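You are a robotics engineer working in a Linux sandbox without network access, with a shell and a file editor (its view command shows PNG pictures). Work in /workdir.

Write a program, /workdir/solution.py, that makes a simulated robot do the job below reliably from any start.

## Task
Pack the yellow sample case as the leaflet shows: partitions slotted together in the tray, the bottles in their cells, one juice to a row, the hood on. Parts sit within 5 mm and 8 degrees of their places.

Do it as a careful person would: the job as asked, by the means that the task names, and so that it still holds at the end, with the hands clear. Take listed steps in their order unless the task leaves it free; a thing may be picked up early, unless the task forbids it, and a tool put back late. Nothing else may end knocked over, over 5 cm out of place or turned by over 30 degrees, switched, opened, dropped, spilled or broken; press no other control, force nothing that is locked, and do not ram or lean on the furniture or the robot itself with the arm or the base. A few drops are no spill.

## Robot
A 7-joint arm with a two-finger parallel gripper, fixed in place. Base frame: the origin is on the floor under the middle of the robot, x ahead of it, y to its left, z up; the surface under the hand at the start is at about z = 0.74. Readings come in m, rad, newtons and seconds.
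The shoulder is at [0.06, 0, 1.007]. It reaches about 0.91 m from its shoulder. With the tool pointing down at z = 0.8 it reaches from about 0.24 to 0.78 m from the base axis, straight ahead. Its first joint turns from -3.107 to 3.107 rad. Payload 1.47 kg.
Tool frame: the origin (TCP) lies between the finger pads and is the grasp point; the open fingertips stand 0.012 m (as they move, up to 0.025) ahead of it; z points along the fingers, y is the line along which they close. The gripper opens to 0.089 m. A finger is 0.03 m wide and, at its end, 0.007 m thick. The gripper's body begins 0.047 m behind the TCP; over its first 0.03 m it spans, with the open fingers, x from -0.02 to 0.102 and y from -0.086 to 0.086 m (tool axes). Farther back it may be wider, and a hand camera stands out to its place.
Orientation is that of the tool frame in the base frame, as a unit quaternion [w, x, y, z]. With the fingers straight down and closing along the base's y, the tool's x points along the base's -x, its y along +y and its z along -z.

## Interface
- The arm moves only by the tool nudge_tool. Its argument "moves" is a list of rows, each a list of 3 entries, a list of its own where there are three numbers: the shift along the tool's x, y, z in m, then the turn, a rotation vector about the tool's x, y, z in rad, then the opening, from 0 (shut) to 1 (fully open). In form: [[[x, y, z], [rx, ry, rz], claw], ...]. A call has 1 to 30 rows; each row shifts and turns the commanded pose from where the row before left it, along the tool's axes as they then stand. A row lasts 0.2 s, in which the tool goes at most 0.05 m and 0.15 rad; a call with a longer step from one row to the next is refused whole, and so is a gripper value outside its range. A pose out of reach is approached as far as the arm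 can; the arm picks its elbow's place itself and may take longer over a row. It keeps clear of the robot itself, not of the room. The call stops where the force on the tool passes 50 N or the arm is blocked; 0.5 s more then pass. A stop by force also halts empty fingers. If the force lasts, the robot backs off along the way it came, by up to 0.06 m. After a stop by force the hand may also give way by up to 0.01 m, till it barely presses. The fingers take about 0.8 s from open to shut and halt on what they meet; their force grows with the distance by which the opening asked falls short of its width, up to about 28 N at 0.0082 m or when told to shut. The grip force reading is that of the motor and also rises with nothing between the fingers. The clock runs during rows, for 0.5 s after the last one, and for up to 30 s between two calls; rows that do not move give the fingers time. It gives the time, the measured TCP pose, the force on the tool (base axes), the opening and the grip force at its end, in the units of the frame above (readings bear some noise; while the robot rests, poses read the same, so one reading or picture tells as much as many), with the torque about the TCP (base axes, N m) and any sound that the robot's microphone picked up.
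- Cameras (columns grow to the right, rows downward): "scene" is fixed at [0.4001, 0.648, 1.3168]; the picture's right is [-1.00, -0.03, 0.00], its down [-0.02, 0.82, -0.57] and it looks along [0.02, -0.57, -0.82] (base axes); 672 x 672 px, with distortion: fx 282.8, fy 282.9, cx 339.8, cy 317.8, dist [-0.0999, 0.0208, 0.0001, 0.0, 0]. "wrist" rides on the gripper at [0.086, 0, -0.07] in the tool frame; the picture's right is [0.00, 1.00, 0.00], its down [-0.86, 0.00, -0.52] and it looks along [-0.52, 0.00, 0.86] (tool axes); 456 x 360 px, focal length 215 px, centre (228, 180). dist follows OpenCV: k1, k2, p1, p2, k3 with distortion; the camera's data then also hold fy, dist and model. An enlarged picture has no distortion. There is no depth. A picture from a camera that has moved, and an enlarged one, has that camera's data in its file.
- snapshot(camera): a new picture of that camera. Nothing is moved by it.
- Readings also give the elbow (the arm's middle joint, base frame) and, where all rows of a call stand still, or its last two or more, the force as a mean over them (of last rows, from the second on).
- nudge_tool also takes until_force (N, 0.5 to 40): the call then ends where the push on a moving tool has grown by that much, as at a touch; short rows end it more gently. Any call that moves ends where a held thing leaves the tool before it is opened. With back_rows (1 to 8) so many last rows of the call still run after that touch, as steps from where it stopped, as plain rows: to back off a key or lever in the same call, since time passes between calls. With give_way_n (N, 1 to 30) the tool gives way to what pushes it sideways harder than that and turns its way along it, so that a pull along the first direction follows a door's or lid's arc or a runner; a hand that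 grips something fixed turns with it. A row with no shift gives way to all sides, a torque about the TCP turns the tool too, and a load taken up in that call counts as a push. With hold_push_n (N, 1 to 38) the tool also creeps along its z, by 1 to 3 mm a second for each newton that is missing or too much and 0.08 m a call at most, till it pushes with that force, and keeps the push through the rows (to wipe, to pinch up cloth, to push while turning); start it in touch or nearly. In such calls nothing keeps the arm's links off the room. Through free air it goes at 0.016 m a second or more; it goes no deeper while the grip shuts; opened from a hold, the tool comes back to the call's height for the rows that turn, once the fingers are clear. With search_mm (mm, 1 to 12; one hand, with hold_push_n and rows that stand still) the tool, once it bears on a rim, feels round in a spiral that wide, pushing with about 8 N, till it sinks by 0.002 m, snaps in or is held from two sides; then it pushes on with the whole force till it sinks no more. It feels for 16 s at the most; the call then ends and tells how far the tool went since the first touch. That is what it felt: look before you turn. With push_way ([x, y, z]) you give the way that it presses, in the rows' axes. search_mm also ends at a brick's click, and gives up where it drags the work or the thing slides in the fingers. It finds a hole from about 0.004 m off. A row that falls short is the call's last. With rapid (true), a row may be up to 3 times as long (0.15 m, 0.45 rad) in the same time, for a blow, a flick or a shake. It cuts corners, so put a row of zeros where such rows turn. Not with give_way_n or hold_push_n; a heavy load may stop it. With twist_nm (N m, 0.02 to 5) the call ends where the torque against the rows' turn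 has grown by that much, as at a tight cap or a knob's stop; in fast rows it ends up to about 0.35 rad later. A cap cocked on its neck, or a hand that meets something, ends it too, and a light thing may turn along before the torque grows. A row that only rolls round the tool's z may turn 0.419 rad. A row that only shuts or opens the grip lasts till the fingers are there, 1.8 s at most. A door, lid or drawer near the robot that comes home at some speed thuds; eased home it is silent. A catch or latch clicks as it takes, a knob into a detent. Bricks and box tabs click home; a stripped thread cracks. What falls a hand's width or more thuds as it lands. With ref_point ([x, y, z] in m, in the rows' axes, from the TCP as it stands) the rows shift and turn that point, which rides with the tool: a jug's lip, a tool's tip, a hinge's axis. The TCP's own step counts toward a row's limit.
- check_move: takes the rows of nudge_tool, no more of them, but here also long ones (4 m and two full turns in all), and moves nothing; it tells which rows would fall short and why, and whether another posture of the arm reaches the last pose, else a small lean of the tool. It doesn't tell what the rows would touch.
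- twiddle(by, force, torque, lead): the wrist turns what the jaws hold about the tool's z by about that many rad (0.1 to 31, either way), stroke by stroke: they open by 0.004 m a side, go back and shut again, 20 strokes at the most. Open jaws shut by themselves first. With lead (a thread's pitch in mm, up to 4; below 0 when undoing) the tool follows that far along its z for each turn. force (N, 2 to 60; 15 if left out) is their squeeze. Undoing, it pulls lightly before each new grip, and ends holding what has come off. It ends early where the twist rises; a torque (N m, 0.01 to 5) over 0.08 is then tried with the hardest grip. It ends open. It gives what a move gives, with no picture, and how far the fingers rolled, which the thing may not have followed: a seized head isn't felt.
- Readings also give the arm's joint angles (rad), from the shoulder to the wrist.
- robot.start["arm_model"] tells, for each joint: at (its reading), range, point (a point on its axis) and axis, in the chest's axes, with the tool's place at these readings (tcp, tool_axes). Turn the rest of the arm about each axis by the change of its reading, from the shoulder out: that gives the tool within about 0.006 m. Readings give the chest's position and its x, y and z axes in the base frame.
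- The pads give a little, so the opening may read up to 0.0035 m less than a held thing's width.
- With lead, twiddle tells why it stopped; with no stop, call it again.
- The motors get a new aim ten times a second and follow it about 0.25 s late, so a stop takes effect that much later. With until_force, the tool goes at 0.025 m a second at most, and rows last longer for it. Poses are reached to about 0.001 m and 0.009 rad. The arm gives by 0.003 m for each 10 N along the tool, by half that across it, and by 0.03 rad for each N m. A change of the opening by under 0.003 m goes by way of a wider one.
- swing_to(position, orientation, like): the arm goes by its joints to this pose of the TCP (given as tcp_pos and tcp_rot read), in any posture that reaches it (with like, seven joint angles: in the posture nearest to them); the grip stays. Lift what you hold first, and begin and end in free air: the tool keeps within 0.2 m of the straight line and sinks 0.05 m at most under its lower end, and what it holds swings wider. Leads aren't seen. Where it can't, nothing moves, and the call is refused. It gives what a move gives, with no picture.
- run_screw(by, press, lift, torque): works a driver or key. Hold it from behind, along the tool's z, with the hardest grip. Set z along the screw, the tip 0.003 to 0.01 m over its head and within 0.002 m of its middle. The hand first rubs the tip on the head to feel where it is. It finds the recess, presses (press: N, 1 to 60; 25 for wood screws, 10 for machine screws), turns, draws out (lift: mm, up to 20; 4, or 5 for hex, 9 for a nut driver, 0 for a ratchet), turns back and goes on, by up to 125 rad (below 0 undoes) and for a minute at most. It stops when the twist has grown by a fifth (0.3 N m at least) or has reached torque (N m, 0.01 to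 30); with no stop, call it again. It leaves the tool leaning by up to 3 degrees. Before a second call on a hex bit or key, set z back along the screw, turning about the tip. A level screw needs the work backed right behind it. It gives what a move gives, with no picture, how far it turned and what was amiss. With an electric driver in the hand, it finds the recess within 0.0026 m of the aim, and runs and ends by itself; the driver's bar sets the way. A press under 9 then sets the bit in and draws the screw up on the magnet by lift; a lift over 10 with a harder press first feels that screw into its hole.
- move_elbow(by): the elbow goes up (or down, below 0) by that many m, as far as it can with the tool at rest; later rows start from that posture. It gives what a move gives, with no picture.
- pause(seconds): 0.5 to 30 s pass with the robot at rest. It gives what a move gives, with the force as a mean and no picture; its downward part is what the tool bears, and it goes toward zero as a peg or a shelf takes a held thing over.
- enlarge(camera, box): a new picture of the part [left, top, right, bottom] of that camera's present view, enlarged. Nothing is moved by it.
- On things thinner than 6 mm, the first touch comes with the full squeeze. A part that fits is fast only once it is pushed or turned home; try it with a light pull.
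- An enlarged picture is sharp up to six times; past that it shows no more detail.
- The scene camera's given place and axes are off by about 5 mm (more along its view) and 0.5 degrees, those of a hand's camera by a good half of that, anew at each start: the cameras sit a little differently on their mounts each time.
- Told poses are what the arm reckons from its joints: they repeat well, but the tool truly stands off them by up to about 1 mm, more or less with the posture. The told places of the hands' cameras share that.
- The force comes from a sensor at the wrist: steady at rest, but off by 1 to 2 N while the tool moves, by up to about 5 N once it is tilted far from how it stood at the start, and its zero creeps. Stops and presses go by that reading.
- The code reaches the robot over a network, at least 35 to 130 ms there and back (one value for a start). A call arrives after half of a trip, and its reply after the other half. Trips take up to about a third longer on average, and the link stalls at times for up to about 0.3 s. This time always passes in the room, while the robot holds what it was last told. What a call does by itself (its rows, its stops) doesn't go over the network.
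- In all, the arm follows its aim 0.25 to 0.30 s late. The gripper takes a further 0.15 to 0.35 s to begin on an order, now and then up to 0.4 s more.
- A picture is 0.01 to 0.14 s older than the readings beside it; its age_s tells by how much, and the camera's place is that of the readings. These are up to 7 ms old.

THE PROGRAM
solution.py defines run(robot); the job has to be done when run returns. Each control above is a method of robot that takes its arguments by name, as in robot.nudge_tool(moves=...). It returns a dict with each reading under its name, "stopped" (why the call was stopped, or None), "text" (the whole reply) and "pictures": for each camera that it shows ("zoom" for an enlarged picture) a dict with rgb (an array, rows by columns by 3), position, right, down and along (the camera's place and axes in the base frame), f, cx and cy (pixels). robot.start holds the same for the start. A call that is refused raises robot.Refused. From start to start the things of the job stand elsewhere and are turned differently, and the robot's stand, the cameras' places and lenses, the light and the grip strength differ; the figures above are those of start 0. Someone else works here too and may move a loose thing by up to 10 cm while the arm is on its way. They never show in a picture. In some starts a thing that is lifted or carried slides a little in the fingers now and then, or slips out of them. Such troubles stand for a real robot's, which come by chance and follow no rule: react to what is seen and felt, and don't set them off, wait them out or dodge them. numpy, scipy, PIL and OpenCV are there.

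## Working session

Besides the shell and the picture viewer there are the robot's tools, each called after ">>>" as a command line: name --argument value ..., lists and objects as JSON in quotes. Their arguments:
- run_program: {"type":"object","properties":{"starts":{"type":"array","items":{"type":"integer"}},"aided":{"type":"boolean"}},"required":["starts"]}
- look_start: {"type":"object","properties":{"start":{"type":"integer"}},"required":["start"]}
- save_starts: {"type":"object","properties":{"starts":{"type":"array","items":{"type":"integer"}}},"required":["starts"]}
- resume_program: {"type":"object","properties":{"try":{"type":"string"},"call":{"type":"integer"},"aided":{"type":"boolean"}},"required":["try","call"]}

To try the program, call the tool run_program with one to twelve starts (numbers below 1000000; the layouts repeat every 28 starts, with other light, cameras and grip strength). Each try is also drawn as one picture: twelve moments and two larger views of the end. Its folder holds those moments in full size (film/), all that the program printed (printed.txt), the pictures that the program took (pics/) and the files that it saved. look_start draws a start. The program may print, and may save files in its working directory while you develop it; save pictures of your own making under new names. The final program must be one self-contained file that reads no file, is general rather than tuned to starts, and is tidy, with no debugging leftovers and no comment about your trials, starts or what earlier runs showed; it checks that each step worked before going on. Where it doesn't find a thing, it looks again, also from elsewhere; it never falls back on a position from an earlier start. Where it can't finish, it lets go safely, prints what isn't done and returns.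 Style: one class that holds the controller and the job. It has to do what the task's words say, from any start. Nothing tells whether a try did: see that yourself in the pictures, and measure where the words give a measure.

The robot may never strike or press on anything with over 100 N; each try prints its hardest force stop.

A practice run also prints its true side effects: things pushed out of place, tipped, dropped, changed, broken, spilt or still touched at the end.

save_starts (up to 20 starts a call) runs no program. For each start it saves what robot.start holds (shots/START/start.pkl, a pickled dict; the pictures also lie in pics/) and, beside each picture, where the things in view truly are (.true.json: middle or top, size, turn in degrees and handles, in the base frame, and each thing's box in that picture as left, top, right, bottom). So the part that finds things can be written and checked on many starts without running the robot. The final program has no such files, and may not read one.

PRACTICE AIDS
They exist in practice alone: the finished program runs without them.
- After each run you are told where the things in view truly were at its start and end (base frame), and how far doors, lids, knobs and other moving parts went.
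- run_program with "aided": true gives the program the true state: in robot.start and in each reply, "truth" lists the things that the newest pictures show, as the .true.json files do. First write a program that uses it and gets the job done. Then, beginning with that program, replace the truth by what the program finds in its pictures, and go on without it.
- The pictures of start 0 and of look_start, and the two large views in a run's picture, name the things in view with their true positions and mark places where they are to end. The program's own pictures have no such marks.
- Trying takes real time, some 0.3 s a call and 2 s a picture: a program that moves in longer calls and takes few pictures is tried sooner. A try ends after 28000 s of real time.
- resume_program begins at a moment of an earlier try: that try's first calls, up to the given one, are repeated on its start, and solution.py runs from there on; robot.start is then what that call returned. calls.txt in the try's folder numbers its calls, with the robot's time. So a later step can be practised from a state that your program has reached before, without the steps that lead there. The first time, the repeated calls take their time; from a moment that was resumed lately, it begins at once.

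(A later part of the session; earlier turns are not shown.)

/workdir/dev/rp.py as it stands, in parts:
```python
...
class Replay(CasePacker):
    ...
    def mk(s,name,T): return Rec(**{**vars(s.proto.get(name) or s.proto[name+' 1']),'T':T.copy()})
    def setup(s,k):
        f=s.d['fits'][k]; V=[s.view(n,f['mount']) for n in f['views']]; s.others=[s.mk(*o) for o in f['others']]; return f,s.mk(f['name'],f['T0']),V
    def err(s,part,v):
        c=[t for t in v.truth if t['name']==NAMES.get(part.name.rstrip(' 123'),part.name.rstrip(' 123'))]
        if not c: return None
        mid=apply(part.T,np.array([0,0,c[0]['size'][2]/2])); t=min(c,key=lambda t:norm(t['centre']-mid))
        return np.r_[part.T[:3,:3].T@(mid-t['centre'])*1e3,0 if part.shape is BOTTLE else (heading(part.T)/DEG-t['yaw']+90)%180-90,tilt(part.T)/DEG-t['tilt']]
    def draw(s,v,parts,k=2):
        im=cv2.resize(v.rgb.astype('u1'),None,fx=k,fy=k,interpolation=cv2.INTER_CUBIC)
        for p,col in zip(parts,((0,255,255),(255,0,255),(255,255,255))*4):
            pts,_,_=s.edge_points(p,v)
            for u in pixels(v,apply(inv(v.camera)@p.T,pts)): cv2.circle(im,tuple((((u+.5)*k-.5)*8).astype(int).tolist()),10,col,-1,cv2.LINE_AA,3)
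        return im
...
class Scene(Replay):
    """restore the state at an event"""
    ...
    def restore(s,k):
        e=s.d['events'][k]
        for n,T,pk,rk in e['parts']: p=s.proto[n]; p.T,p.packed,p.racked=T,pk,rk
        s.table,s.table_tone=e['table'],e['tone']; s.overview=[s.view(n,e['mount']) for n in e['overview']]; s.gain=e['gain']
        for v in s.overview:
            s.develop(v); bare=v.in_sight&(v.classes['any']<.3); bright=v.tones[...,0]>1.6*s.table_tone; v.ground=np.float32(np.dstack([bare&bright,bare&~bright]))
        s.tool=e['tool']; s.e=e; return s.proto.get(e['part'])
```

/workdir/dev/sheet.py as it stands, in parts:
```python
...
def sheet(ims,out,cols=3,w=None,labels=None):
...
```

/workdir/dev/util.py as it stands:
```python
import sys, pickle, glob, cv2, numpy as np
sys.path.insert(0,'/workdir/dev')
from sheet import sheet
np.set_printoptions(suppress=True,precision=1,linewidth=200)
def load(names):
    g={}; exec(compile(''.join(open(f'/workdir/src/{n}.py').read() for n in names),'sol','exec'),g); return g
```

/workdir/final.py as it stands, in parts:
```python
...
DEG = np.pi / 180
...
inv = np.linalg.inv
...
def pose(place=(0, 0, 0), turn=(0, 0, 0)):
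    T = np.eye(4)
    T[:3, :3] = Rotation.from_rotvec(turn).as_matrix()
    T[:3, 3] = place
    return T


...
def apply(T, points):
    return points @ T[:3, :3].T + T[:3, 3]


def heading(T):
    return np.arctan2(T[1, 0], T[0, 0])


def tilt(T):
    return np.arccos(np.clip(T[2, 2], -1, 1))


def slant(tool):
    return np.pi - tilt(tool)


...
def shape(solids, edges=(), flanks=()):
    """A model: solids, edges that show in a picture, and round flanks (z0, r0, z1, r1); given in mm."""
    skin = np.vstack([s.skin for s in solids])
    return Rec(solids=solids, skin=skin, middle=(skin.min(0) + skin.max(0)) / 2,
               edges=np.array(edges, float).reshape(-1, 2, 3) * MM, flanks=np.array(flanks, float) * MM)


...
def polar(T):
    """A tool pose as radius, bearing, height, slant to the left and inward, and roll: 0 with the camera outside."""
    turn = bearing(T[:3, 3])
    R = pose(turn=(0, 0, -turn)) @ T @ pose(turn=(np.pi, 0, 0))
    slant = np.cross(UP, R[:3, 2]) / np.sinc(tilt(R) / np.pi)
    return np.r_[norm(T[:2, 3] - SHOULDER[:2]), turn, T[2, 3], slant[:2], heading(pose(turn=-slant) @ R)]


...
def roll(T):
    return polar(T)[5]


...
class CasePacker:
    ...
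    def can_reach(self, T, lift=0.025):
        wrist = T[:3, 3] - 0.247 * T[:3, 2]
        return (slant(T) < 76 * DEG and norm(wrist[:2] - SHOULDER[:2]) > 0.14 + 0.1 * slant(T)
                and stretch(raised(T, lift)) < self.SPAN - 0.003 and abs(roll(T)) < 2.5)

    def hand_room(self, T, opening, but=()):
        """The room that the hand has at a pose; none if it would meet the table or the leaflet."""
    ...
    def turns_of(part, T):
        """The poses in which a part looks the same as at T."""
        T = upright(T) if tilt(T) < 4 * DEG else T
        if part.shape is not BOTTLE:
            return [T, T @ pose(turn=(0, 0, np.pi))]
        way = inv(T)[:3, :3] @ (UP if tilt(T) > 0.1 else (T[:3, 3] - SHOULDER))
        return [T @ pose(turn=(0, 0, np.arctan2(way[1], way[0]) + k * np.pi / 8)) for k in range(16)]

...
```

View /workdir/runs/020_start115/film.png

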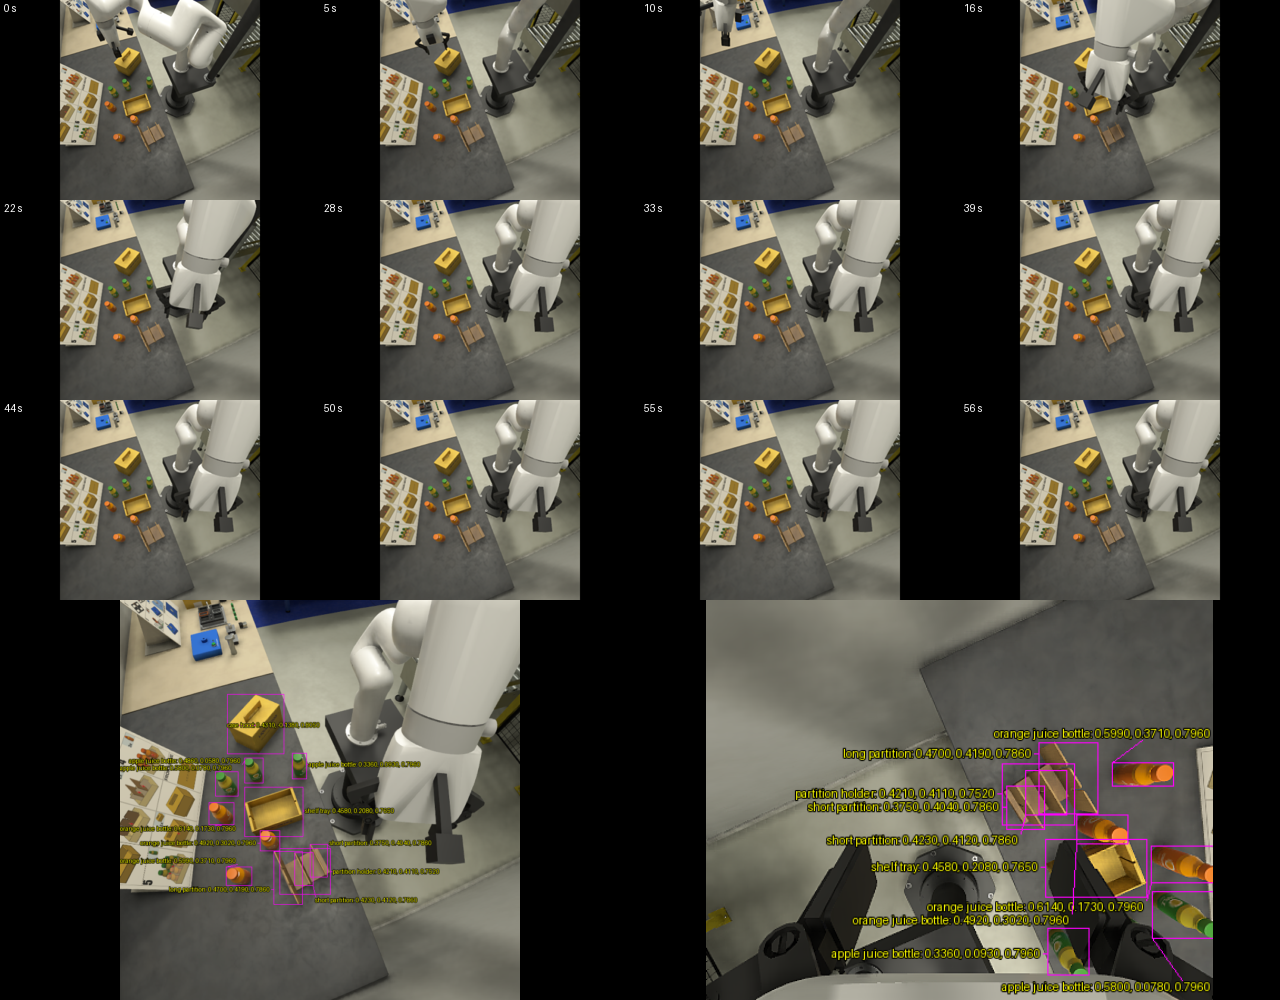

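```bash
cd /workdir; ls shots | tr '\n' ' '; python - <<'E'
import pickle,glob,numpy as np
np.set_printoptions(precision=2,suppress=True,linewidth=200)
from final import *
for n in sorted(int(x.split('/')[-1]) for x in glob.glob('shots/*')):
    s=pickle.load(open(f'shots/{n}/start.pkl','rb'))
    if n==0: print(s.keys()); print(s['arm_model'])
    w,x,y,z=s['tcp_rot']; T=pose(s['tcp_pos'],Rotation.from_quat([x,y,z,w]).as_rotvec())
    k=[k for k in s if 'joint' in k][0]
    print(n,np.array(s[k]),polar(T),np.array(s['elbow']))
E
cat dev/reach.py | head -40; ls runs/020_start115; cat runs/020_start115/printed.txt | head -5
```

```text
0 1 10 11 12 13 14 15 16 17 18 19 2 20 21 22 23 24 25 26 27 3 30 4 41 43 5 6 69 7 8 9 dict_keys(['stopped', 'text', 'time', 'tcp_pos', 'tcp_rot', 'ft_force', 'ft_torque', 'grip_width', 'grip_force', 'joint angles', 'elbow', 'chest position', 'chest axes', 'pictures', 'arm_model'])
{'at': [1.54636, -0.53494, -0.94073, 2.05425, -0.42865, 1.43484, -2.4], 'range': [[-3.05433, 3.05433], [-2.02458, 2.05949], [-3.05433, 3.05433], [-0.05236, 3.15905], [-3.05433, 3.05433], [-1.65806, 3.10669], [-3.05433, 3.05433]], 'point': [[0.06, 0.0, 0.0], [0.06, 0.0, 0.0], [0.0564, -0.1493, 0.2521], [0.0994, -0.1237, 0.2678], [0.3788, 0.0877, 0.2918], [0.3788, 0.0877, 0.2918], [0.435, 0.139, 0.1949]], 'axis': [[0.0, 0.0, 1.0], [-0.9997, 0.0244, 0.0], [-0.0124, -0.5096, 0.8603], [-0.572, 0.7093, 0.4119], [0.7319, 0.6681, -0.134], [-0.6742, 0.7386, 0.0], [0.0011, 0.001, -1.0]], 'slides': [False, False, False, False, False, False, False], 'tcp': [0.4352, 0.1391, 0.0451], 'tool_axes': [[-1.0, 0.0017, -0.0011], [0.0017, 1.0, 0.001], [0.0011, 0.001, -1.0]]}
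0 [ 1.55 -0.53 -0.94  2.05 -0.43  1.44 -2.4 ] [ 0.4   0.36  1.05  0.   -0.    2.78] [ 0.1  -0.12  1.27]
1 [ 0.99 -0.35  0.    2.13  0.    1.36 -2.15] [0.38 0.99 1.06 0.   0.   2.15] [ 0.03 -0.04  1.3 ]
2 [ 1.43 -0.27 -0.    1.95  0.    1.47 -1.71] [ 0.4   1.43  1.1  -0.    0.    1.71] [ 0.06 -0.03  1.3 ]
3 [ 1.6  -0.74 -1.06  2.05 -0.63  1.52 -2.42] [0.4  0.16 1.04 0.   0.   2.97] [ 0.11 -0.18  1.24]
4 [ 1.27 -0.5  -0.66  2.16 -0.3   1.4  -2.42] [ 0.37  0.44  1.05  0.   -0.    2.7 ] [ 0.06 -0.11  1.28]
5 [ 0.62 -0.07 -0.    1.9  -0.    1.32 -2.52] [ 0.46  0.62  1.05  0.   -0.    2.53] [0.09 0.02 1.3 ]
6 [ 1.26 -0.38 -0.81  2.1  -0.28  1.32 -2.58] [ 0.41  0.31  1.03  0.   -0.    2.83] [ 0.07 -0.08  1.29]
7 [ 1.57 -0.6  -1.02  1.98 -0.51  1.52 -2.48] [ 0.41  0.21  1.07 -0.01  0.    2.93] [ 0.1  -0.14  1.26]
8 [ 0.65 -0.07  0.01  1.82  0.    1.39 -2.49] [ 0.46  0.65  1.07  0.   -0.    2.49] [0.09 0.02 1.3 ]
9 [ 1.47 -0.18  0.01  1.98  0.    1.34 -1.66] [ 0.43  1.48  1.05 -0.    0.    1.66] [0.06 0.   1.3 ]
10 [ 1.49 -0.64 -1.2   1.92 -0.59  1.49 -2.72] [ 0.44 -0.07  1.04 -0.   -0.   -3.07] [ 0.1  -0.16  1.25]
11 [ 1.25 -0.55 -0.66  2.14 -0.33  1.46 -2.44] [0.36 0.37 1.07 0.   0.   2.77] [ 0.05 -0.12  1.28]
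12 [ 0.7  -0.15 -0.12  2.06 -0.02  1.23 -2.55] [ 0.43  0.57  1.02  0.   -0.    2.57] [ 0.07 -0.    1.3 ]
13 [ 1.28 -0.54 -0.67  2.19 -0.33  1.39 -2.4 ] [ 0.36  0.43  1.04  0.   -0.    2.71] [ 0.06 -0.12  1.28]
14 [-0.74 -0.26  0.29  2.06  0.07  1.33  2.67] [ 0.41 -0.41  1.05  0.   -0.   -2.73] [0.05 0.03 1.3 ]
15 [ 0.95 -0.25 -0.34  1.99 -0.08  1.39 -2.5 ] [ 0.41  0.56  1.07  0.   -0.    2.58] [ 0.06 -0.03  1.3 ]
16 [ 1.67 -0.    0.01  1.74  0.    1.41 -1.46] [ 0.48  1.68  1.07 -0.   -0.    1.46] [0.05 0.05 1.3 ]
17 [ 1.09 -0.    0.04  1.87  0.    1.27 -2.02] [ 0.48  1.13  1.03 -0.   -0.    2.02] [0.08 0.05 1.3 ]
18 [-1.68 -0.91  1.13  2.15  0.8   1.51  2.33] [ 0.4  -0.15  0.99  0.   -0.   -3.  ] [0.13 0.21 1.21]
19 [ 0.79  0.04  0.01  1.82  0.    1.29 -2.35] [ 0.49  0.79  1.03 -0.   -0.    2.35] [0.1  0.05 1.3 ]
20 [ 1.16 -0.62 -0.58  2.1  -0.33  1.58 -2.48] [ 0.33  0.31  1.1   0.   -0.    2.83] [ 0.03 -0.13  1.27]
21 [ 0.64 -0.04  0.01  1.91  0.    1.27 -2.49] [ 0.47  0.65  1.03  0.   -0.    2.49] [0.09 0.02 1.3 ]
22 [ 1.51 -0.02  0.01  1.8   0.    1.36 -1.62] [ 0.47  1.52  1.06 -0.   -0.    1.62] [0.06 0.05 1.3 ]
23 [-1.74 -0.76  1.05  2.    0.64  1.58  2.31] [ 0.4  -0.27  1.06  0.   -0.   -2.88] [0.14 0.17 1.24]
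24 [ 1.11 -0.51 -0.46  2.13 -0.22  1.47 -2.42] [ 0.35  0.49  1.08  0.   -0.    2.64] [ 0.03 -0.1   1.29]
25 [ 1.53 -0.75 -0.96  2.22 -0.6   1.44 -2.33] [ 0.37  0.27  1.01  0.   -0.    2.87] [ 0.1  -0.18  1.24]
26 [ 1.62 -0.55 -1.12  1.95 -0.5   1.47 -2.52] [ 0.43  0.2   1.06  0.   -0.    2.95] [ 0.11 -0.13  1.27]
27 [ 1.26 -0.24  0.01  1.98  0.    1.4  -1.87] [ 0.41  1.28  1.08 -0.   -0.    1.87] [ 0.05 -0.02  1.3 ]
30 [ 1.31 -0.24  0.01  2.09  0.    1.29 -1.83] [ 0.41  1.32  1.04 -0.   -0.    1.82] [ 0.06 -0.02  1.3 ]
41 [ 1.62  0.1   0.    1.58  0.    1.46 -1.52] [ 0.51  1.62  1.09 -0.   -0.    1.52] [0.06 0.08 1.29]
43 [ 1.75 -0.2   0.01  2.05  0.    1.3  -1.39] [ 0.42  1.76  1.04 -0.   -0.    1.39] [ 0.06 -0.01  1.3 ]
69 [ 0.5   0.01  0.05  1.86  0.    1.26 -2.58] [ 0.48  0.55  1.02 -0.   -0.    2.59] [0.11 0.03 1.3 ]
import json, numpy as np
S=np.array([0.06,0,1.007])
def stretch(p,z):
    w=p-0.247*z-S; h=w@z; rho=np.linalg.norm(w-h*z); return np.hypot(rho-0.076,h)
def need(c,yaw,z,lim=0.641):
    d=np.array([np.cos(yaw),np.sin(yaw),0]); p=np.array([c[0],c[1],z]); 
    if d@(p-S)<0: d=-d
    out=[]
    for off in (0,0.048):
        best=(9,)
        for l in range(0,61,2):
            zz=np.cos(np.radians(l))*np.array([0,0,-1])+np.sin(np.radians(l))*d
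            s=stretch(p-off*d,zz); best=min(best,(s,l))
            if s<=lim: out.append(str(l)); break
        else: out.append('X%d'%((best[0]-lim)*1e3))
    return '/'.join(out)
for s in range(28):
    t=json.load(open(f'shots/{s}/pics/000_scene.true.json'))['things']; T={x['name']:x for x in t}
    g=lambda n:(np.array(T[n]['centre']),np.radians(T[n]['yaw']))
    tr,ty=g('shelf tray'); d=np.array([np.cos(ty),np.sin(ty),0])
    sh=[x for x in t if x['name']=='short partition']; B=np.array([x['centre'] for x in t if 'bottle' in x['name']])
    lp=g('long partition'); dd=np.array([np.cos(lp[1]),np.sin(lp[1])])
    near=min(np.linalg.norm(B[:,:2]-np.array(x['centre'][:2]),axis=1).min() for x in sh+[T['long partition']])
    q=np.abs((B-tr)[:,:2]@np.array([d[:2],[-d[1],d[0]]]).T)-[0.079,0.05]
    print(s,'long',need(*lp,0.85).ljust(9),'short',' '.join(need(x['centre'],lp[1],0.85) for x in sh).ljust(14),'| put long',need(tr,ty,0.885).ljust(6),'short',' '.join(need(tr+k*.024*d,ty+np.pi/2,0.91) for k in (1,-1)).ljust(12),'| hood',need(*g('case hood'),0.88).split('/')[0],need(tr,ty,0.995).split('/')[0],'| bottle-part %.3f bottle-tray %.3f'%(near,np.linalg.norm(np.maximum(q,0),axis=1).min()))
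calls.txt
dbg.pkl
film
film.png
log.txt
pics
printed.txt
solution.py
the arm fell short of a pose; looking again
the arm fell short of a pose; looking again
the arm fell short of a pose; looking again
the arm fell short of a pose; looking again
the arm fell short of a pose; looking again
```

>>> save_starts --starts '[115,117]'

```text
shots/115: start.pkl, pics/000_scene.true.json, pics/000_wrist.true.json
shots/117: start.pkl, pics/000_scene.true.json, pics/000_wrist.true.json
```

```bash
cd /workdir; python - <<'E'
import pickle,glob,numpy as np
np.set_printoptions(precision=2,suppress=True,linewidth=200)
from final import *
for n in (115,117):
    s=pickle.load(open(f'shots/{n}/start.pkl','rb'))
    w,x,y,z=s['tcp_rot']; T=pose(s['tcp_pos'],Rotation.from_quat([x,y,z,w]).as_rotvec())
    print(n,np.array(s['joint angles']),polar(T),np.array(s['elbow']))
E
sed -n 94,100p runs/020_start117/log.txt | cut -c1-250; grep -n " 6[23][0-9]\.[0-9] s" runs/020_start117/calls.txt | head
cat > solution.py <<'E'
def run(robot):
    print(robot.start['text']); 
E
```

```text
115 [ 1.38  1.09 -2.08  2.06  0.9   1.73  2.28] [ 0.4  -0.09  1.02  0.   -0.   -3.06] [0.15 0.23 1.17]
117 [ 1.15 -0.28 -0.54  2.02 -0.14  1.37 -2.49] [ 0.41  0.53  1.06 -0.   -0.    2.62] [ 0.07 -0.04  1.3 ]
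NOTE set_down short partition 1 [ 53.3 510.  741.5] tilt 90 slant 0
   t599 ['stopped in row 10: the force on the tool changed b'] [  1.6 505.4 755.7] [-0.1 -0.6  0.8]
  f34 t621 short partition 1  [70, 71, 72] 0.22 d [ 0.7 -0.2 -0.4] [ 0.8 -0.  -0.3] ERR [-0.1  2.1 -0.6] yaw 0.0 tilt 91.1/90
NOTE stray e19 short partition 1 [25, 482, 743] t91 h-45 ERR [-0.1  2.1 -0.6] yaw 0.0 tilt 91.1/90 f34
   t633 ['out of reach, approached as far as the arm can: ro'] [  -4.8  425.5 1010.2] [0.1 0.  0.4]
TROUBLE t633 the arm fell short of a pose ['fetch', 'take', 'go', 'travel', 'follow']
SURVEY e20 [73, 74, 75, 76, 77, 78] y95 y79 b79 g63 g0 g57 g0 g55 g0 o95 o50 o95 o50 o81 o50 b80 b95 table 350 45.4
407:407 620.1 s nudge_tool
408:408 621.1 s nudge_tool
409:409 621.1 s enlarge
410:410 626.5 s nudge_tool
411:411 627.4 s nudge_tool
412:412 633.1 s nudge_tool
413:413 634.3 s nudge_tool
414:414 637.8 s nudge_tool
415:415 638.8 s nudge_tool
416:416 638.9 s snapshot
```

>>> resume_program --try "020_start115" --call 13

```text
start 115: the program ran to its end; ended at 19 s after 0 calls; force stops 0; side effects: none; picture: runs/022_start115/film.png
truly, at the start (base frame, m): shelf tray middle [0.458, 0.208, 0.765], turned -179.0 degrees; long partition middle [0.47, 0.419, 0.786], turned -81.0 degrees; short partition middle [0.375, 0.404, 0.786], turned -81.0 degrees; short partition middle [0.423, 0.412, 0.786], turned -81.0 degrees; orange juice bottle middle [0.599, 0.371, 0.796], turned 64.0 degrees; orange juice bottle middle [0.614, 0.173, 0.796], turned -7.0 degrees; orange juice bottle middle [0.492, 0.302, 0.796], turned 94.0 degrees; apple juice bottle middle [0.58, 0.078, 0.796], turned -84.0 degrees; apple juice bottle middle [0.336, 0.093, 0.796],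 turned -54.0 degrees; apple juice bottle middle [0.486, 0.058, 0.796], turned -79.0 degrees; case hood middle [0.431, -0.138, 0.805], turned 42.0 degrees; leaflet middle [0.8, 0.13, 0.873], turned -105.0 degrees
truly, at the end (base frame, m): shelf tray middle [0.458, 0.208, 0.765], turned -179.0 degrees; long partition middle [0.47, 0.419, 0.786], turned -81.0 degrees; short partition middle [0.375, 0.404, 0.786], turned -81.0 degrees; short partition middle [0.423, 0.412, 0.786], turned -81.0 degrees; orange juice bottle middle [0.599, 0.371, 0.796], turned 64.0 degrees; orange juice bottle middle [0.614, 0.173, 0.796], turned -7.0 degrees; orange juice bottle middle [0.492, 0.302, 0.796], turned 94.0 degrees; apple juice bottle middle [0.58, 0.078, 0.796], turned -84.0 degrees; apple juice bottle middle [0.336, 0.093, 0.796], turned -54.0 degrees; apple juice bottle middle [0.486, 0.058, 0.796], turned -79.0 degrees; case hood middle [0.431, -0.138, 0.805], turned 42.0 degrees; partition holder middle [0.421, 0.411, 0.752], turned -81.0 degrees
time: 19.3
tcp_pos: [0.2656, 0.4551, 1.1503]
tcp_rot: [-0.126, 0.817, 0.528, 0.196]
ft_force: [0.2, -0.3, 0.0]
ft_torque: [0.03, 0.02, 0.01]
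grip_width: 0.0888
grip_force: 0.1
joint angles: [3.058, 0.557, -2.22, 1.943, 0.628, 1.127, -0.442]
elbow: [-0.0639, 0.0519, 1.273]
out of reach, approached as far as the arm can: row 5 (row 5: the arm would meet the robot's body; short by 0.006 m and 0.017 rad)
joints allow a turn about the tool's z of: [0.0, -2.618]
chest position: [-0.0, 0.0001, 1.0071]
chest axes: [[1.0, 0.0, 0.0], [0.0, 1.0, 0.0], [0.0, 0.0, 1.0]]
```

```bash
cd /workdir/dev; export OMP_NUM_THREADS=1; python rp.py 020_start114 21 19; cp /tmp/s.png /tmp/a.png; python rp.py 020_start116 10 p13 p14 p15;  cp /tmp/s.png /tmp/b.png; python rp.py 020_start117 22 34;  cp /tmp/s.png /tmp/c.png; sed -n 28,52p ../runs/020_start114/log.txt | cut -c1-200
```

```text
TROUBLE t109 test drop ['put_in']
SURVEY e2 [15, 16, 17, 18, 19] y91 y74 b64 g62 g0 g53 g0 g51 g0 o89 o45 o86 o45 o77 o45 b41 b54 table 349 45.1
   tray [293, 502, 765] t0 h136; holde [57, 677, 752] t0 h-30; long  [307, 518, 780] t0 h-96; orang [109, 603, 796] t0 h23; orang [226, 620, 796] t0 h-66; orang [247, 369, 796] t0 h-15; apple [376, 17
PACK long partition t128
  f18 t152 long partition  [20, 21, 22] 0.52 d [-18.3 -47.4  34. ] [ -32.9 -101.4 -131.5] ERR [ 0.2  0.6 -0.1] yaw 0.0 tilt 77.6/78
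NOTE stray e3 long partition [299, 530, 783] t78 h79 ERR [ 0.2  0.6 -0.1] yaw 0.0 tilt 77.6/78 f18
NOTE  grasp long partition slant 50 roll 0.55 stretch 0.605 w 2.7 F 22.0 z 837.6 [ 0.4 -0.8  2.4]
  f19 t186 long partition HELD [23, 24, 25] 0.87 d [-2.3 -0.5 -3.5] [-0.3  1.5  0.4] ERR [-2.9  0.2 -0.4] yaw 0.8 tilt 1.6/1
  f20 t186 tray  [23, 24, 25] 1.00 d [3.2 6.3 0. ] [ 0.   0.  -4.4] ERR [-0.1  0.2  0. ] yaw 0.1 tilt 0.0/0
  f21 t189 long partition HELD [26, 27, 28] 0.88 d [-1.2 -0.2 -0.6] [-0.1  0.1  0.1] ERR [-3.2 -0.1 -1.4] yaw 0.2 tilt 0.4/0
  f22 t189 tray  [26, 27, 28] 0.90 d [ 0.3 -0.3  0. ] [0. 0. 0.] ERR [ 0.2 -0.1  0. ] yaw 0.1 tilt 0.0/0
   t197 ['stopped in row 3: the force on the tool changed by'] [318.8 462.8 865.3] [-0.3 -0.3  0.3]
  lower_in False left 41.6 [-0.3 -0.3  0.3]
  f23 t201 long partition HELD [29, 30, 31] 0.86 d [-0.6 -0.  -0.2] [-0.   0.1  0. ] ERR [-4.7  0.1 -0.9] yaw 0.8 tilt 0.1/0
  f24 t201 tray  [29, 30, 31] 0.91 d [-2.3 -0.2  0. ] [ 0.   0.  -0.1] ERR [-0.7 -0.3  0. ] yaw 0.0 tilt 0.0/0
   t209 ['stopped in row 3: the force on the tool changed by'] [320.7 459.6 866.6] [-0.4 -0.7  0.6]
  lower_in False left 42.2 [-0.4 -0.7  0.6]
  f25 t213 long partition HELD [32, 33, 34] 0.89 d [0.4 0.  0. ] [ 0.  -0.2 -0. ] ERR [-3.7  0.  -0.9] yaw 0.4 tilt 0.3/0
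  f26 t213 tray  [32, 33, 34] 0.89 d [-1.8  0.2  0. ] [ 0.   0.  -0.2] ERR [-1. -0.  0.] yaw -0.1 tilt 0.0/0
   t221 ['stopped in row 3: the force on the tool changed by'] [321.7 459.9 865.5] [-0.4 -0.8  0.5]
  lower_in False left 41.6 [-0.4 -0.8  0.5]
  f27 t226 long partition HELD [35, 36, 37] 0.89 d [-0. -0.  0.] [-0. -0.  0.] ERR [-4.2 -0.3 -1.5] yaw 0.8 tilt 0.3/1
  f28 t226 tray  [35, 36, 37] 0.86 d [-1.1  0.1  0. ] [ 0.   0.  -0.3] ERR [-0.7  0.1  0. ] yaw 0.6 tilt 0.0/0
  lower_in False left 43.2 [-0.8  0.2  2.5]
NOTE set_down long partition [524.7  96.1 757.1] tilt 32 slant 30
```

View /tmp/a.png

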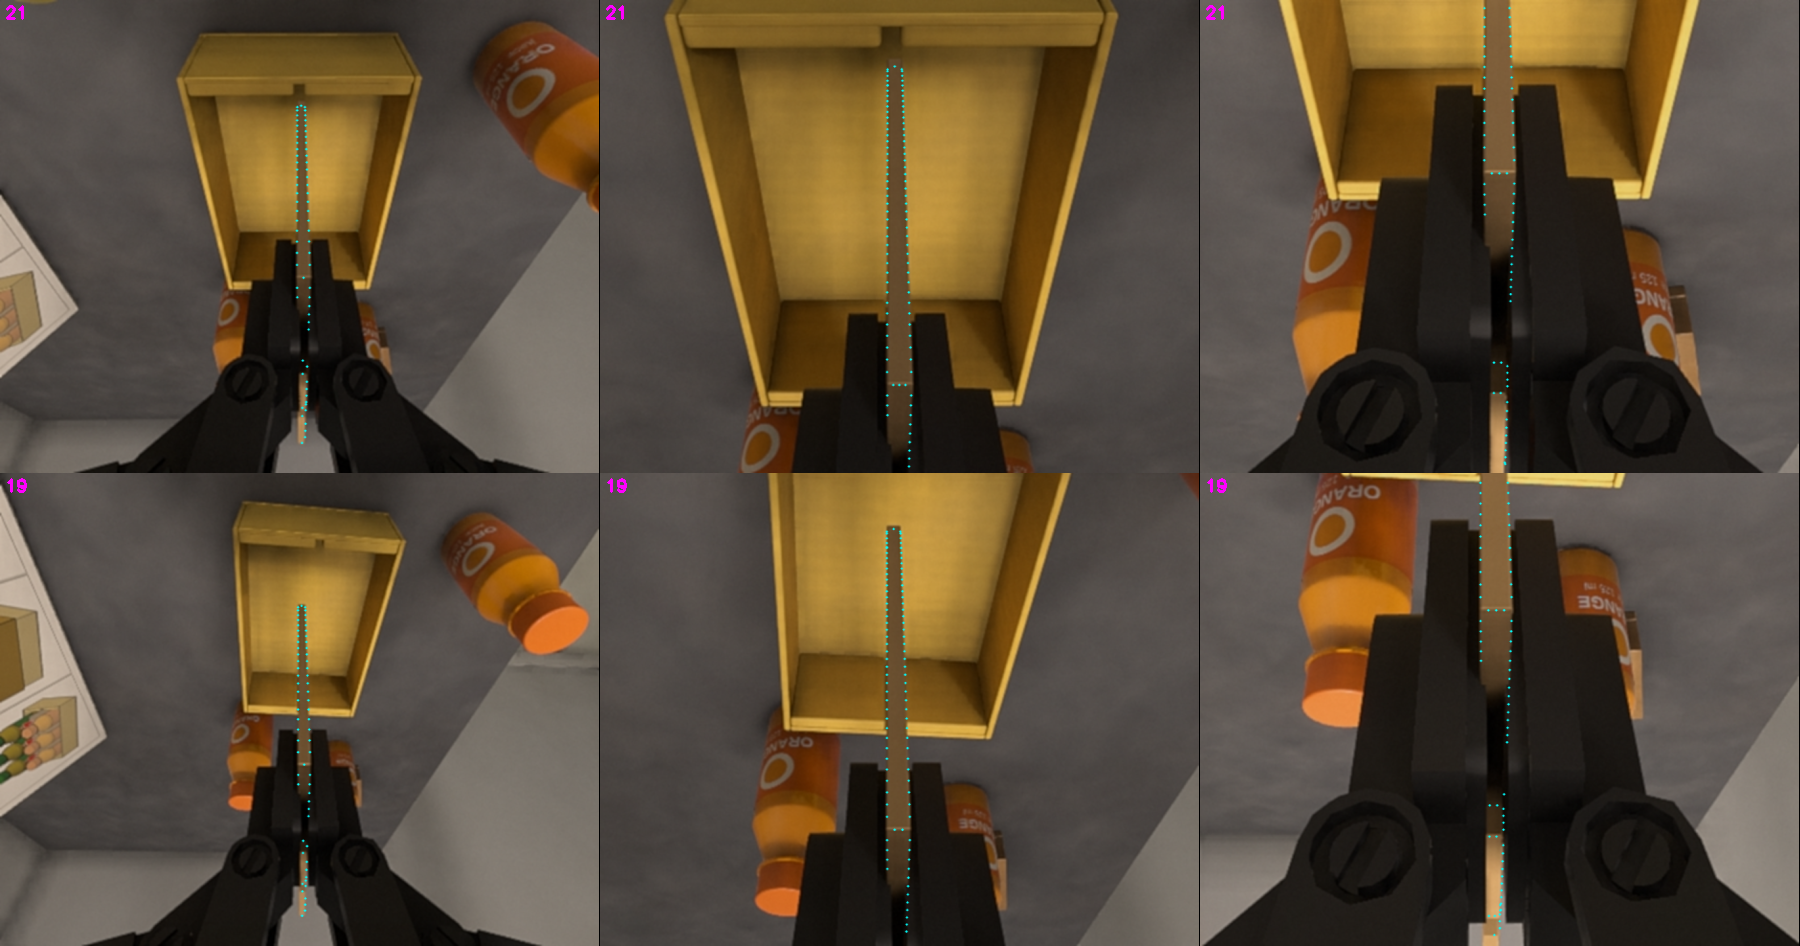

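View /tmp/b.png

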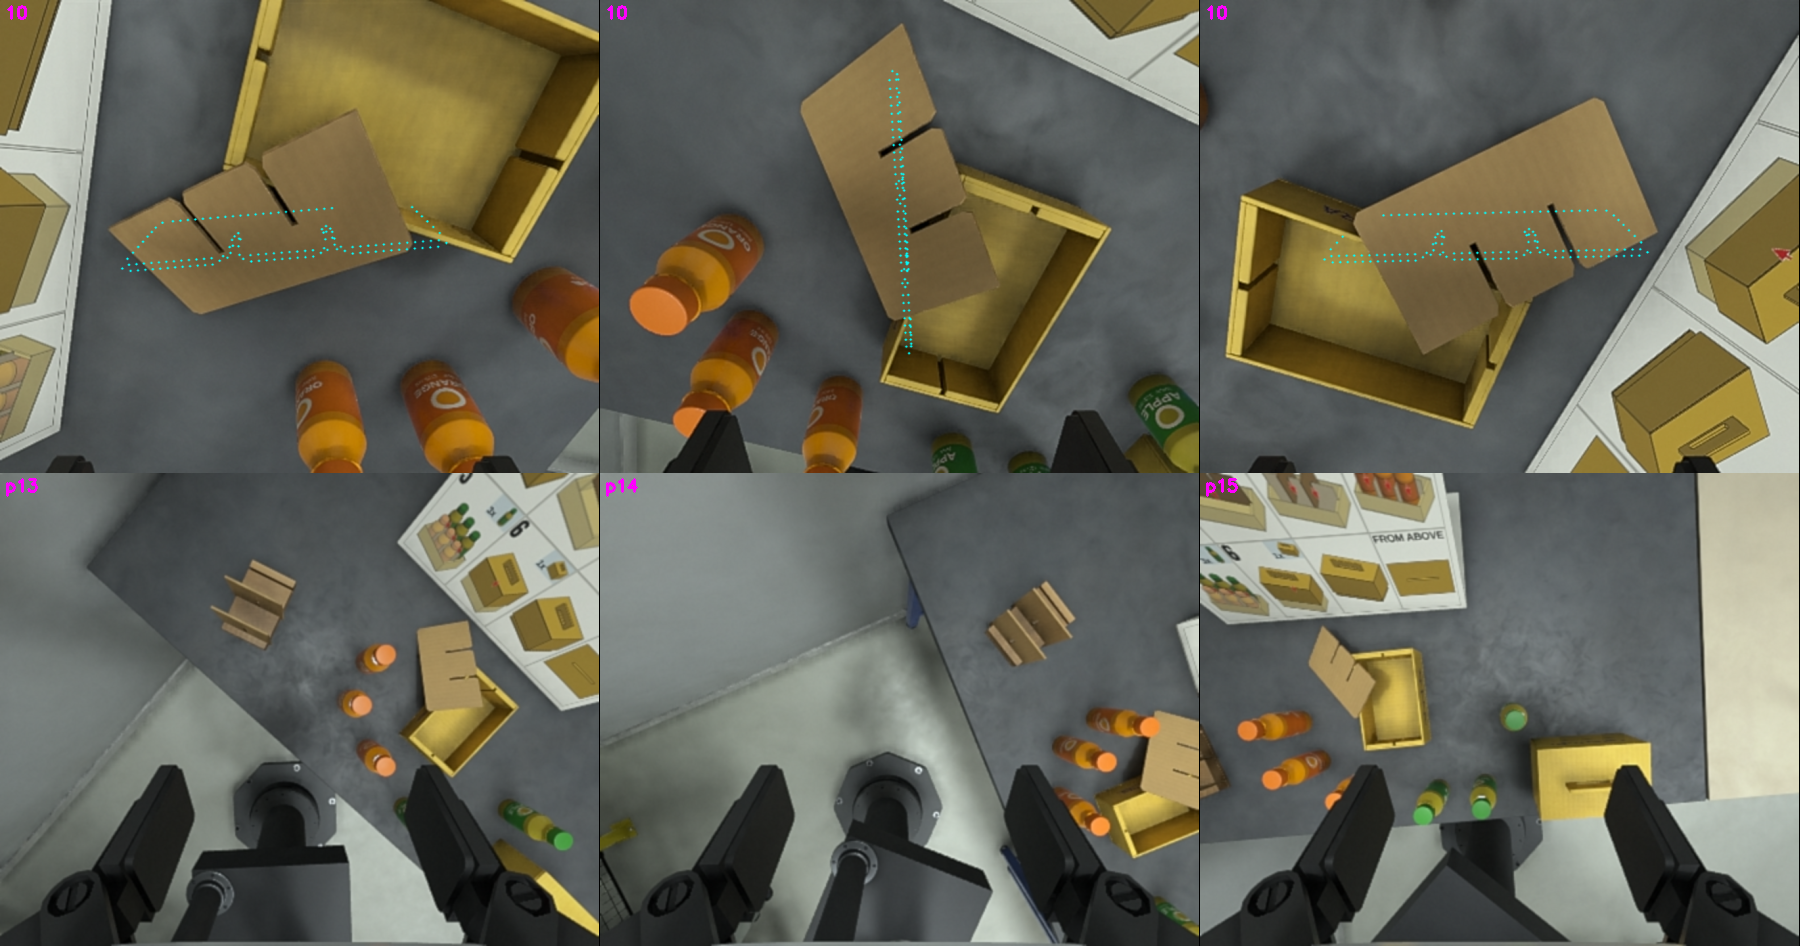

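View /tmp/c.png

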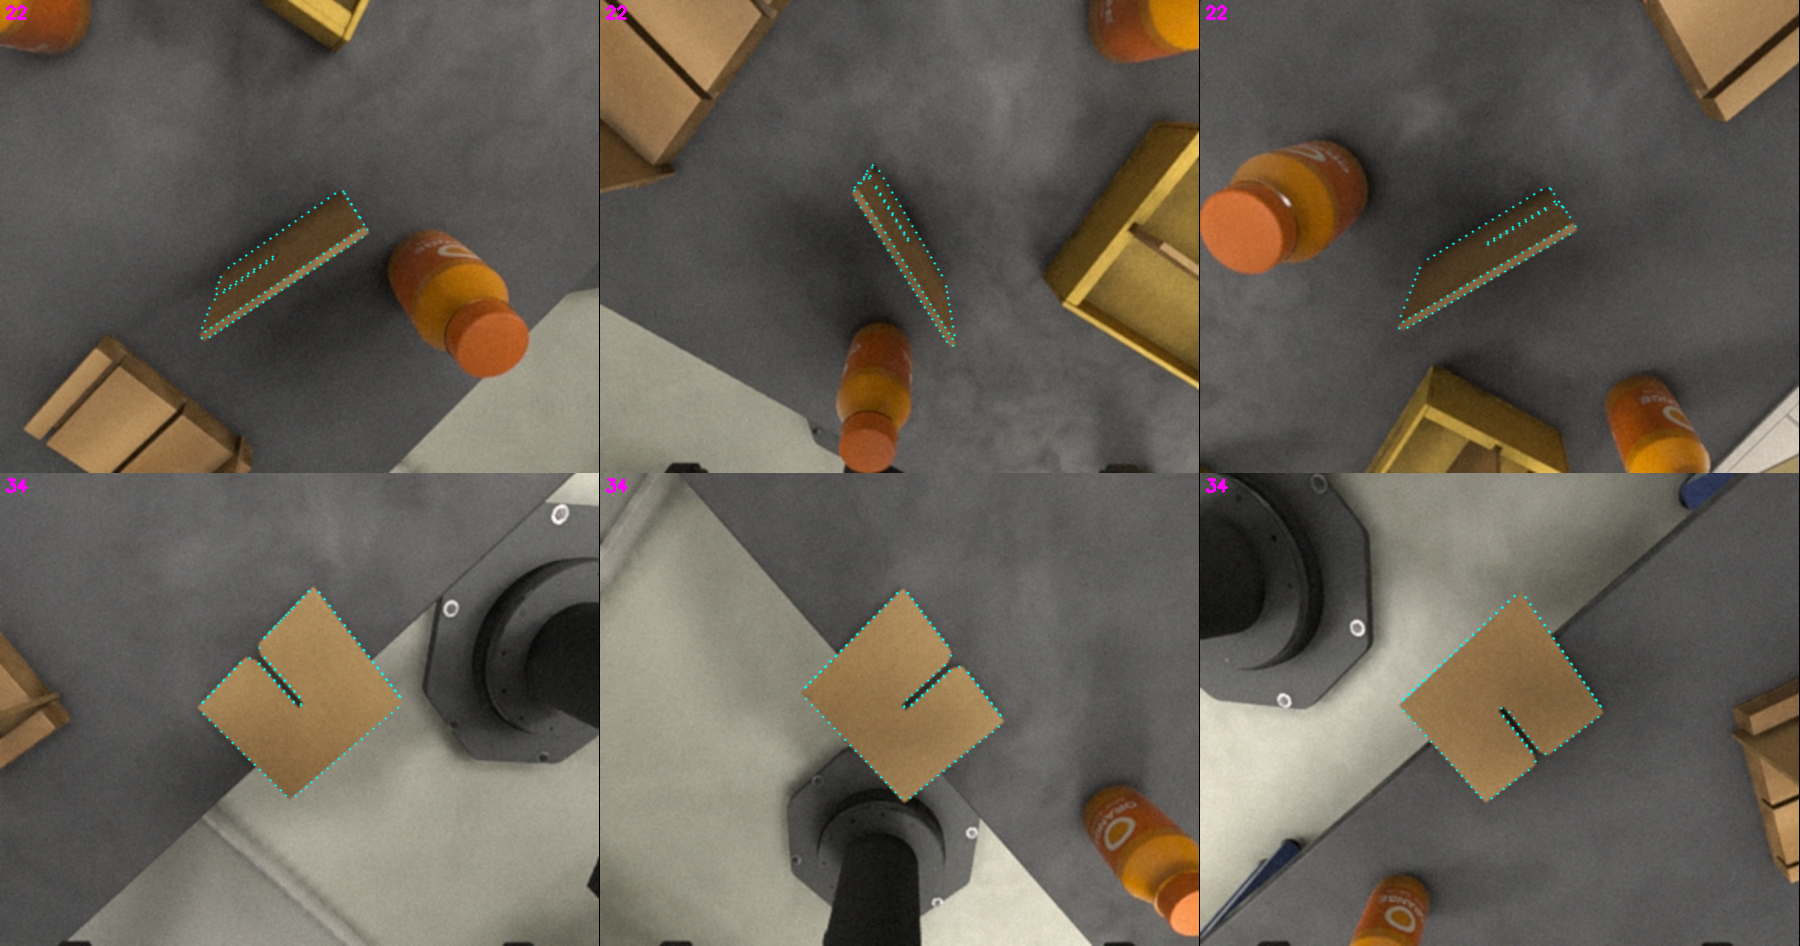

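```bash
cd /workdir/dev; export OMP_NUM_THREADS=1; cat > t2.py <<'E'
from rp import *
r=Replay('020_start114'); f,p,V=r.setup(19); p.T=f['T']; print(r.err(p,V[0])); print([t for t in V[0].truth if 'long' in t['name']]); print(apply(p.T,p.shape.middle), heading(p.T)/DEG)
print((inv(V[0].tool)@p.T).round(4))
q=r.mk(f['name'],f['T']@pose((.0029,0,0)))
ims=[r.draw(v,[p,q],3) for v in V[1:]]
sheet(ims,'/tmp/s.png',2,w=950)
r=Scene('020_start117'); p=r.restore(5); r.held=None
print(tilt(p.T)/DEG, p.T.round(2))
n=0
for turned in r.turns_of(p,p.T):
    for way in p.makeshifts:
        tool=turned@way.T
        if slant(tool)<15*DEG: print(np.round(way.T[:3,3]*1e3), round(slant(tool)/DEG), round(slant(p.T@way.T)/DEG), r.can_reach(tool), round(roll(tool),1), r.hand_room(tool,.027))
E
python t2.py; grep -n "HELD" ../runs/020_start114/log.txt | cut -c1-170
```

```text
[-2.9  0.2 -0.4  0.8  0.6]
[{'name': 'long partition', 'centre': [0.292, 0.498, 0.902], 'size': [0.15, 0.003, 0.08], 'yaw': 138.0, 'tilt': 1, 'foot_top_z': [0.86, 0.944]}]
[0.3 0.5 0.9] -41.161193635076245
[[ 1.  -0.  -0.2 -0. ]
 [-0.  -1.  -0.   0. ]
 [-0.2  0.  -1.   0.1]
 [ 0.   0.   0.   1. ]]
89.9477594860013 [[ 0.   0.9  0.4  0.1]
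 [-0.   0.4 -0.9  0.6]
 [-1.   0.   0.   0.8]
 [ 0.   0.   0.   1. ]]
[-44.   0.  16.] 10 10 False -2.6 0.009395416453571254
[-44.  -0.  12.] 10 10 False -2.6 0.01199999999999994
[-44.   0.  42.] 10 10 False -2.6 0.01199999999999999
[-44.  -0.  38.] 10 10 False -2.6 0.011999999999999938
[-44.   0.  68.] 10 10 False -2.6 0.003485693763266698
[-44.  -0.  64.] 10 10 False -2.6 0.011827450474936954
[-12.   0.  16.] 10 10 False -2.6 0.0022380636354210476
[-12.  -0.  12.] 10 10 False -2.6 0.008219842641440947
[-12.   0.  68.] 10 10 False -2.6 -0.011028154333123874
[-12.  -0.  64.] 10 10 False -2.6 0.0003432783341303508
[20.  0. 16.] 10 10 False -2.6 -1.0
[20. -0. 12.] 10 10 False -2.6 -1.0
[20.  0. 42.] 10 10 False -2.6 -1.0
[20. -0. 38.] 10 10 False -2.6 -1.0
[20.  0. 68.] 10 10 False -2.6 -1.0
[20. -0. 64.] 10 10 False -2.6 -1.0
[-20.  -0.  12.] 10 170 True 0.5 -1.0
[-20.   0.  16.] 10 170 True 0.5 -1.0
[-20.  -0.  38.] 10 170 True 0.6 -1.0
[-20.   0.  42.] 10 170 True 0.6 -1.0
[-20.  -0.  64.] 10 170 True 0.6 -1.0
[-20.   0.  68.] 10 170 True 0.6 -1.0
[12. -0. 12.] 10 170 True 0.5 0.011267768874101518
[12.  0. 16.] 10 170 True 0.5 0.008026336224318753
[12. -0. 64.] 10 170 True 0.6 0.00223806363542111
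[12.  0. 68.] 10 170 True 0.6 -0.009943448273209442
[44. -0. 12.] 10 170 True 0.5 0.011999999999999938
[44.  0. 16.] 10 170 True 0.5 0.011999999999999993
[44. -0. 38.] 10 170 True 0.6 0.01199999999999994
[44.  0. 42.] 10 170 True 0.6 0.01199999999999999
[44. -0. 64.] 10 170 True 0.6 0.011827450474936954
[44.  0. 68.] 10 170 True 0.6 0.003485693763266809
35:  f19 t186 long partition HELD [23, 24, 25] 0.87 d [-2.3 -0.5 -3.5] [-0.3  1.5  0.4] ERR [-2.9  0.2 -0.4] yaw 0.8 tilt 1.6/1
37:  f21 t189 long partition HELD [26, 27, 28] 0.88 d [-1.2 -0.2 -0.6] [-0.1  0.1  0.1] ERR [-3.2 -0.1 -1.4] yaw 0.2 tilt 0.4/0
41:  f23 t201 long partition HELD [29, 30, 31] 0.86 d [-0.6 -0.  -0.2] [-0.   0.1  0. ] ERR [-4.7  0.1 -0.9] yaw 0.8 tilt 0.1/0
45:  f25 t213 long partition HELD [32, 33, 34] 0.89 d [0.4 0.  0. ] [ 0.  -0.2 -0. ] ERR [-3.7  0.  -0.9] yaw 0.4 tilt 0.3/0
49:  f27 t226 long partition HELD [35, 36, 37] 0.89 d [-0. -0.  0.] [-0. -0.  0.] ERR [-4.2 -0.3 -1.5] yaw 0.8 tilt 0.3/1
67:  f31 t402 long partition HELD [51, 52, 53] 0.81 d [  0.6  -0.  -13.7] [-0.1 -1.5  0.3] ERR [-1.3 -0.3 -0.1] yaw 0.4 tilt 1.4/1
69:  f33 t406 long partition HELD [54, 55, 56] 0.85 d [ 0.  -0.1  0. ] [-0.   0.   0.1] ERR [-1.  -0.3 -0.1] yaw 0.7 tilt 0.2/0
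88:  f41 t526 short partition 1 HELD [69, 70, 71] 0.90 d [-0.4  0.2 -0.1] [-0.  -0.   0.2] ERR [-0.1  0.2  0.5] yaw -0.1 tilt 0.4/0
90:  f43 t529 short partition 1 HELD [72, 73, 74] 0.95 d [-0.  -0.1 -0.1] [-0.   0.   0.1] ERR [-0.2 -0.1  0.4] yaw 0.4 tilt 0.2/0
```

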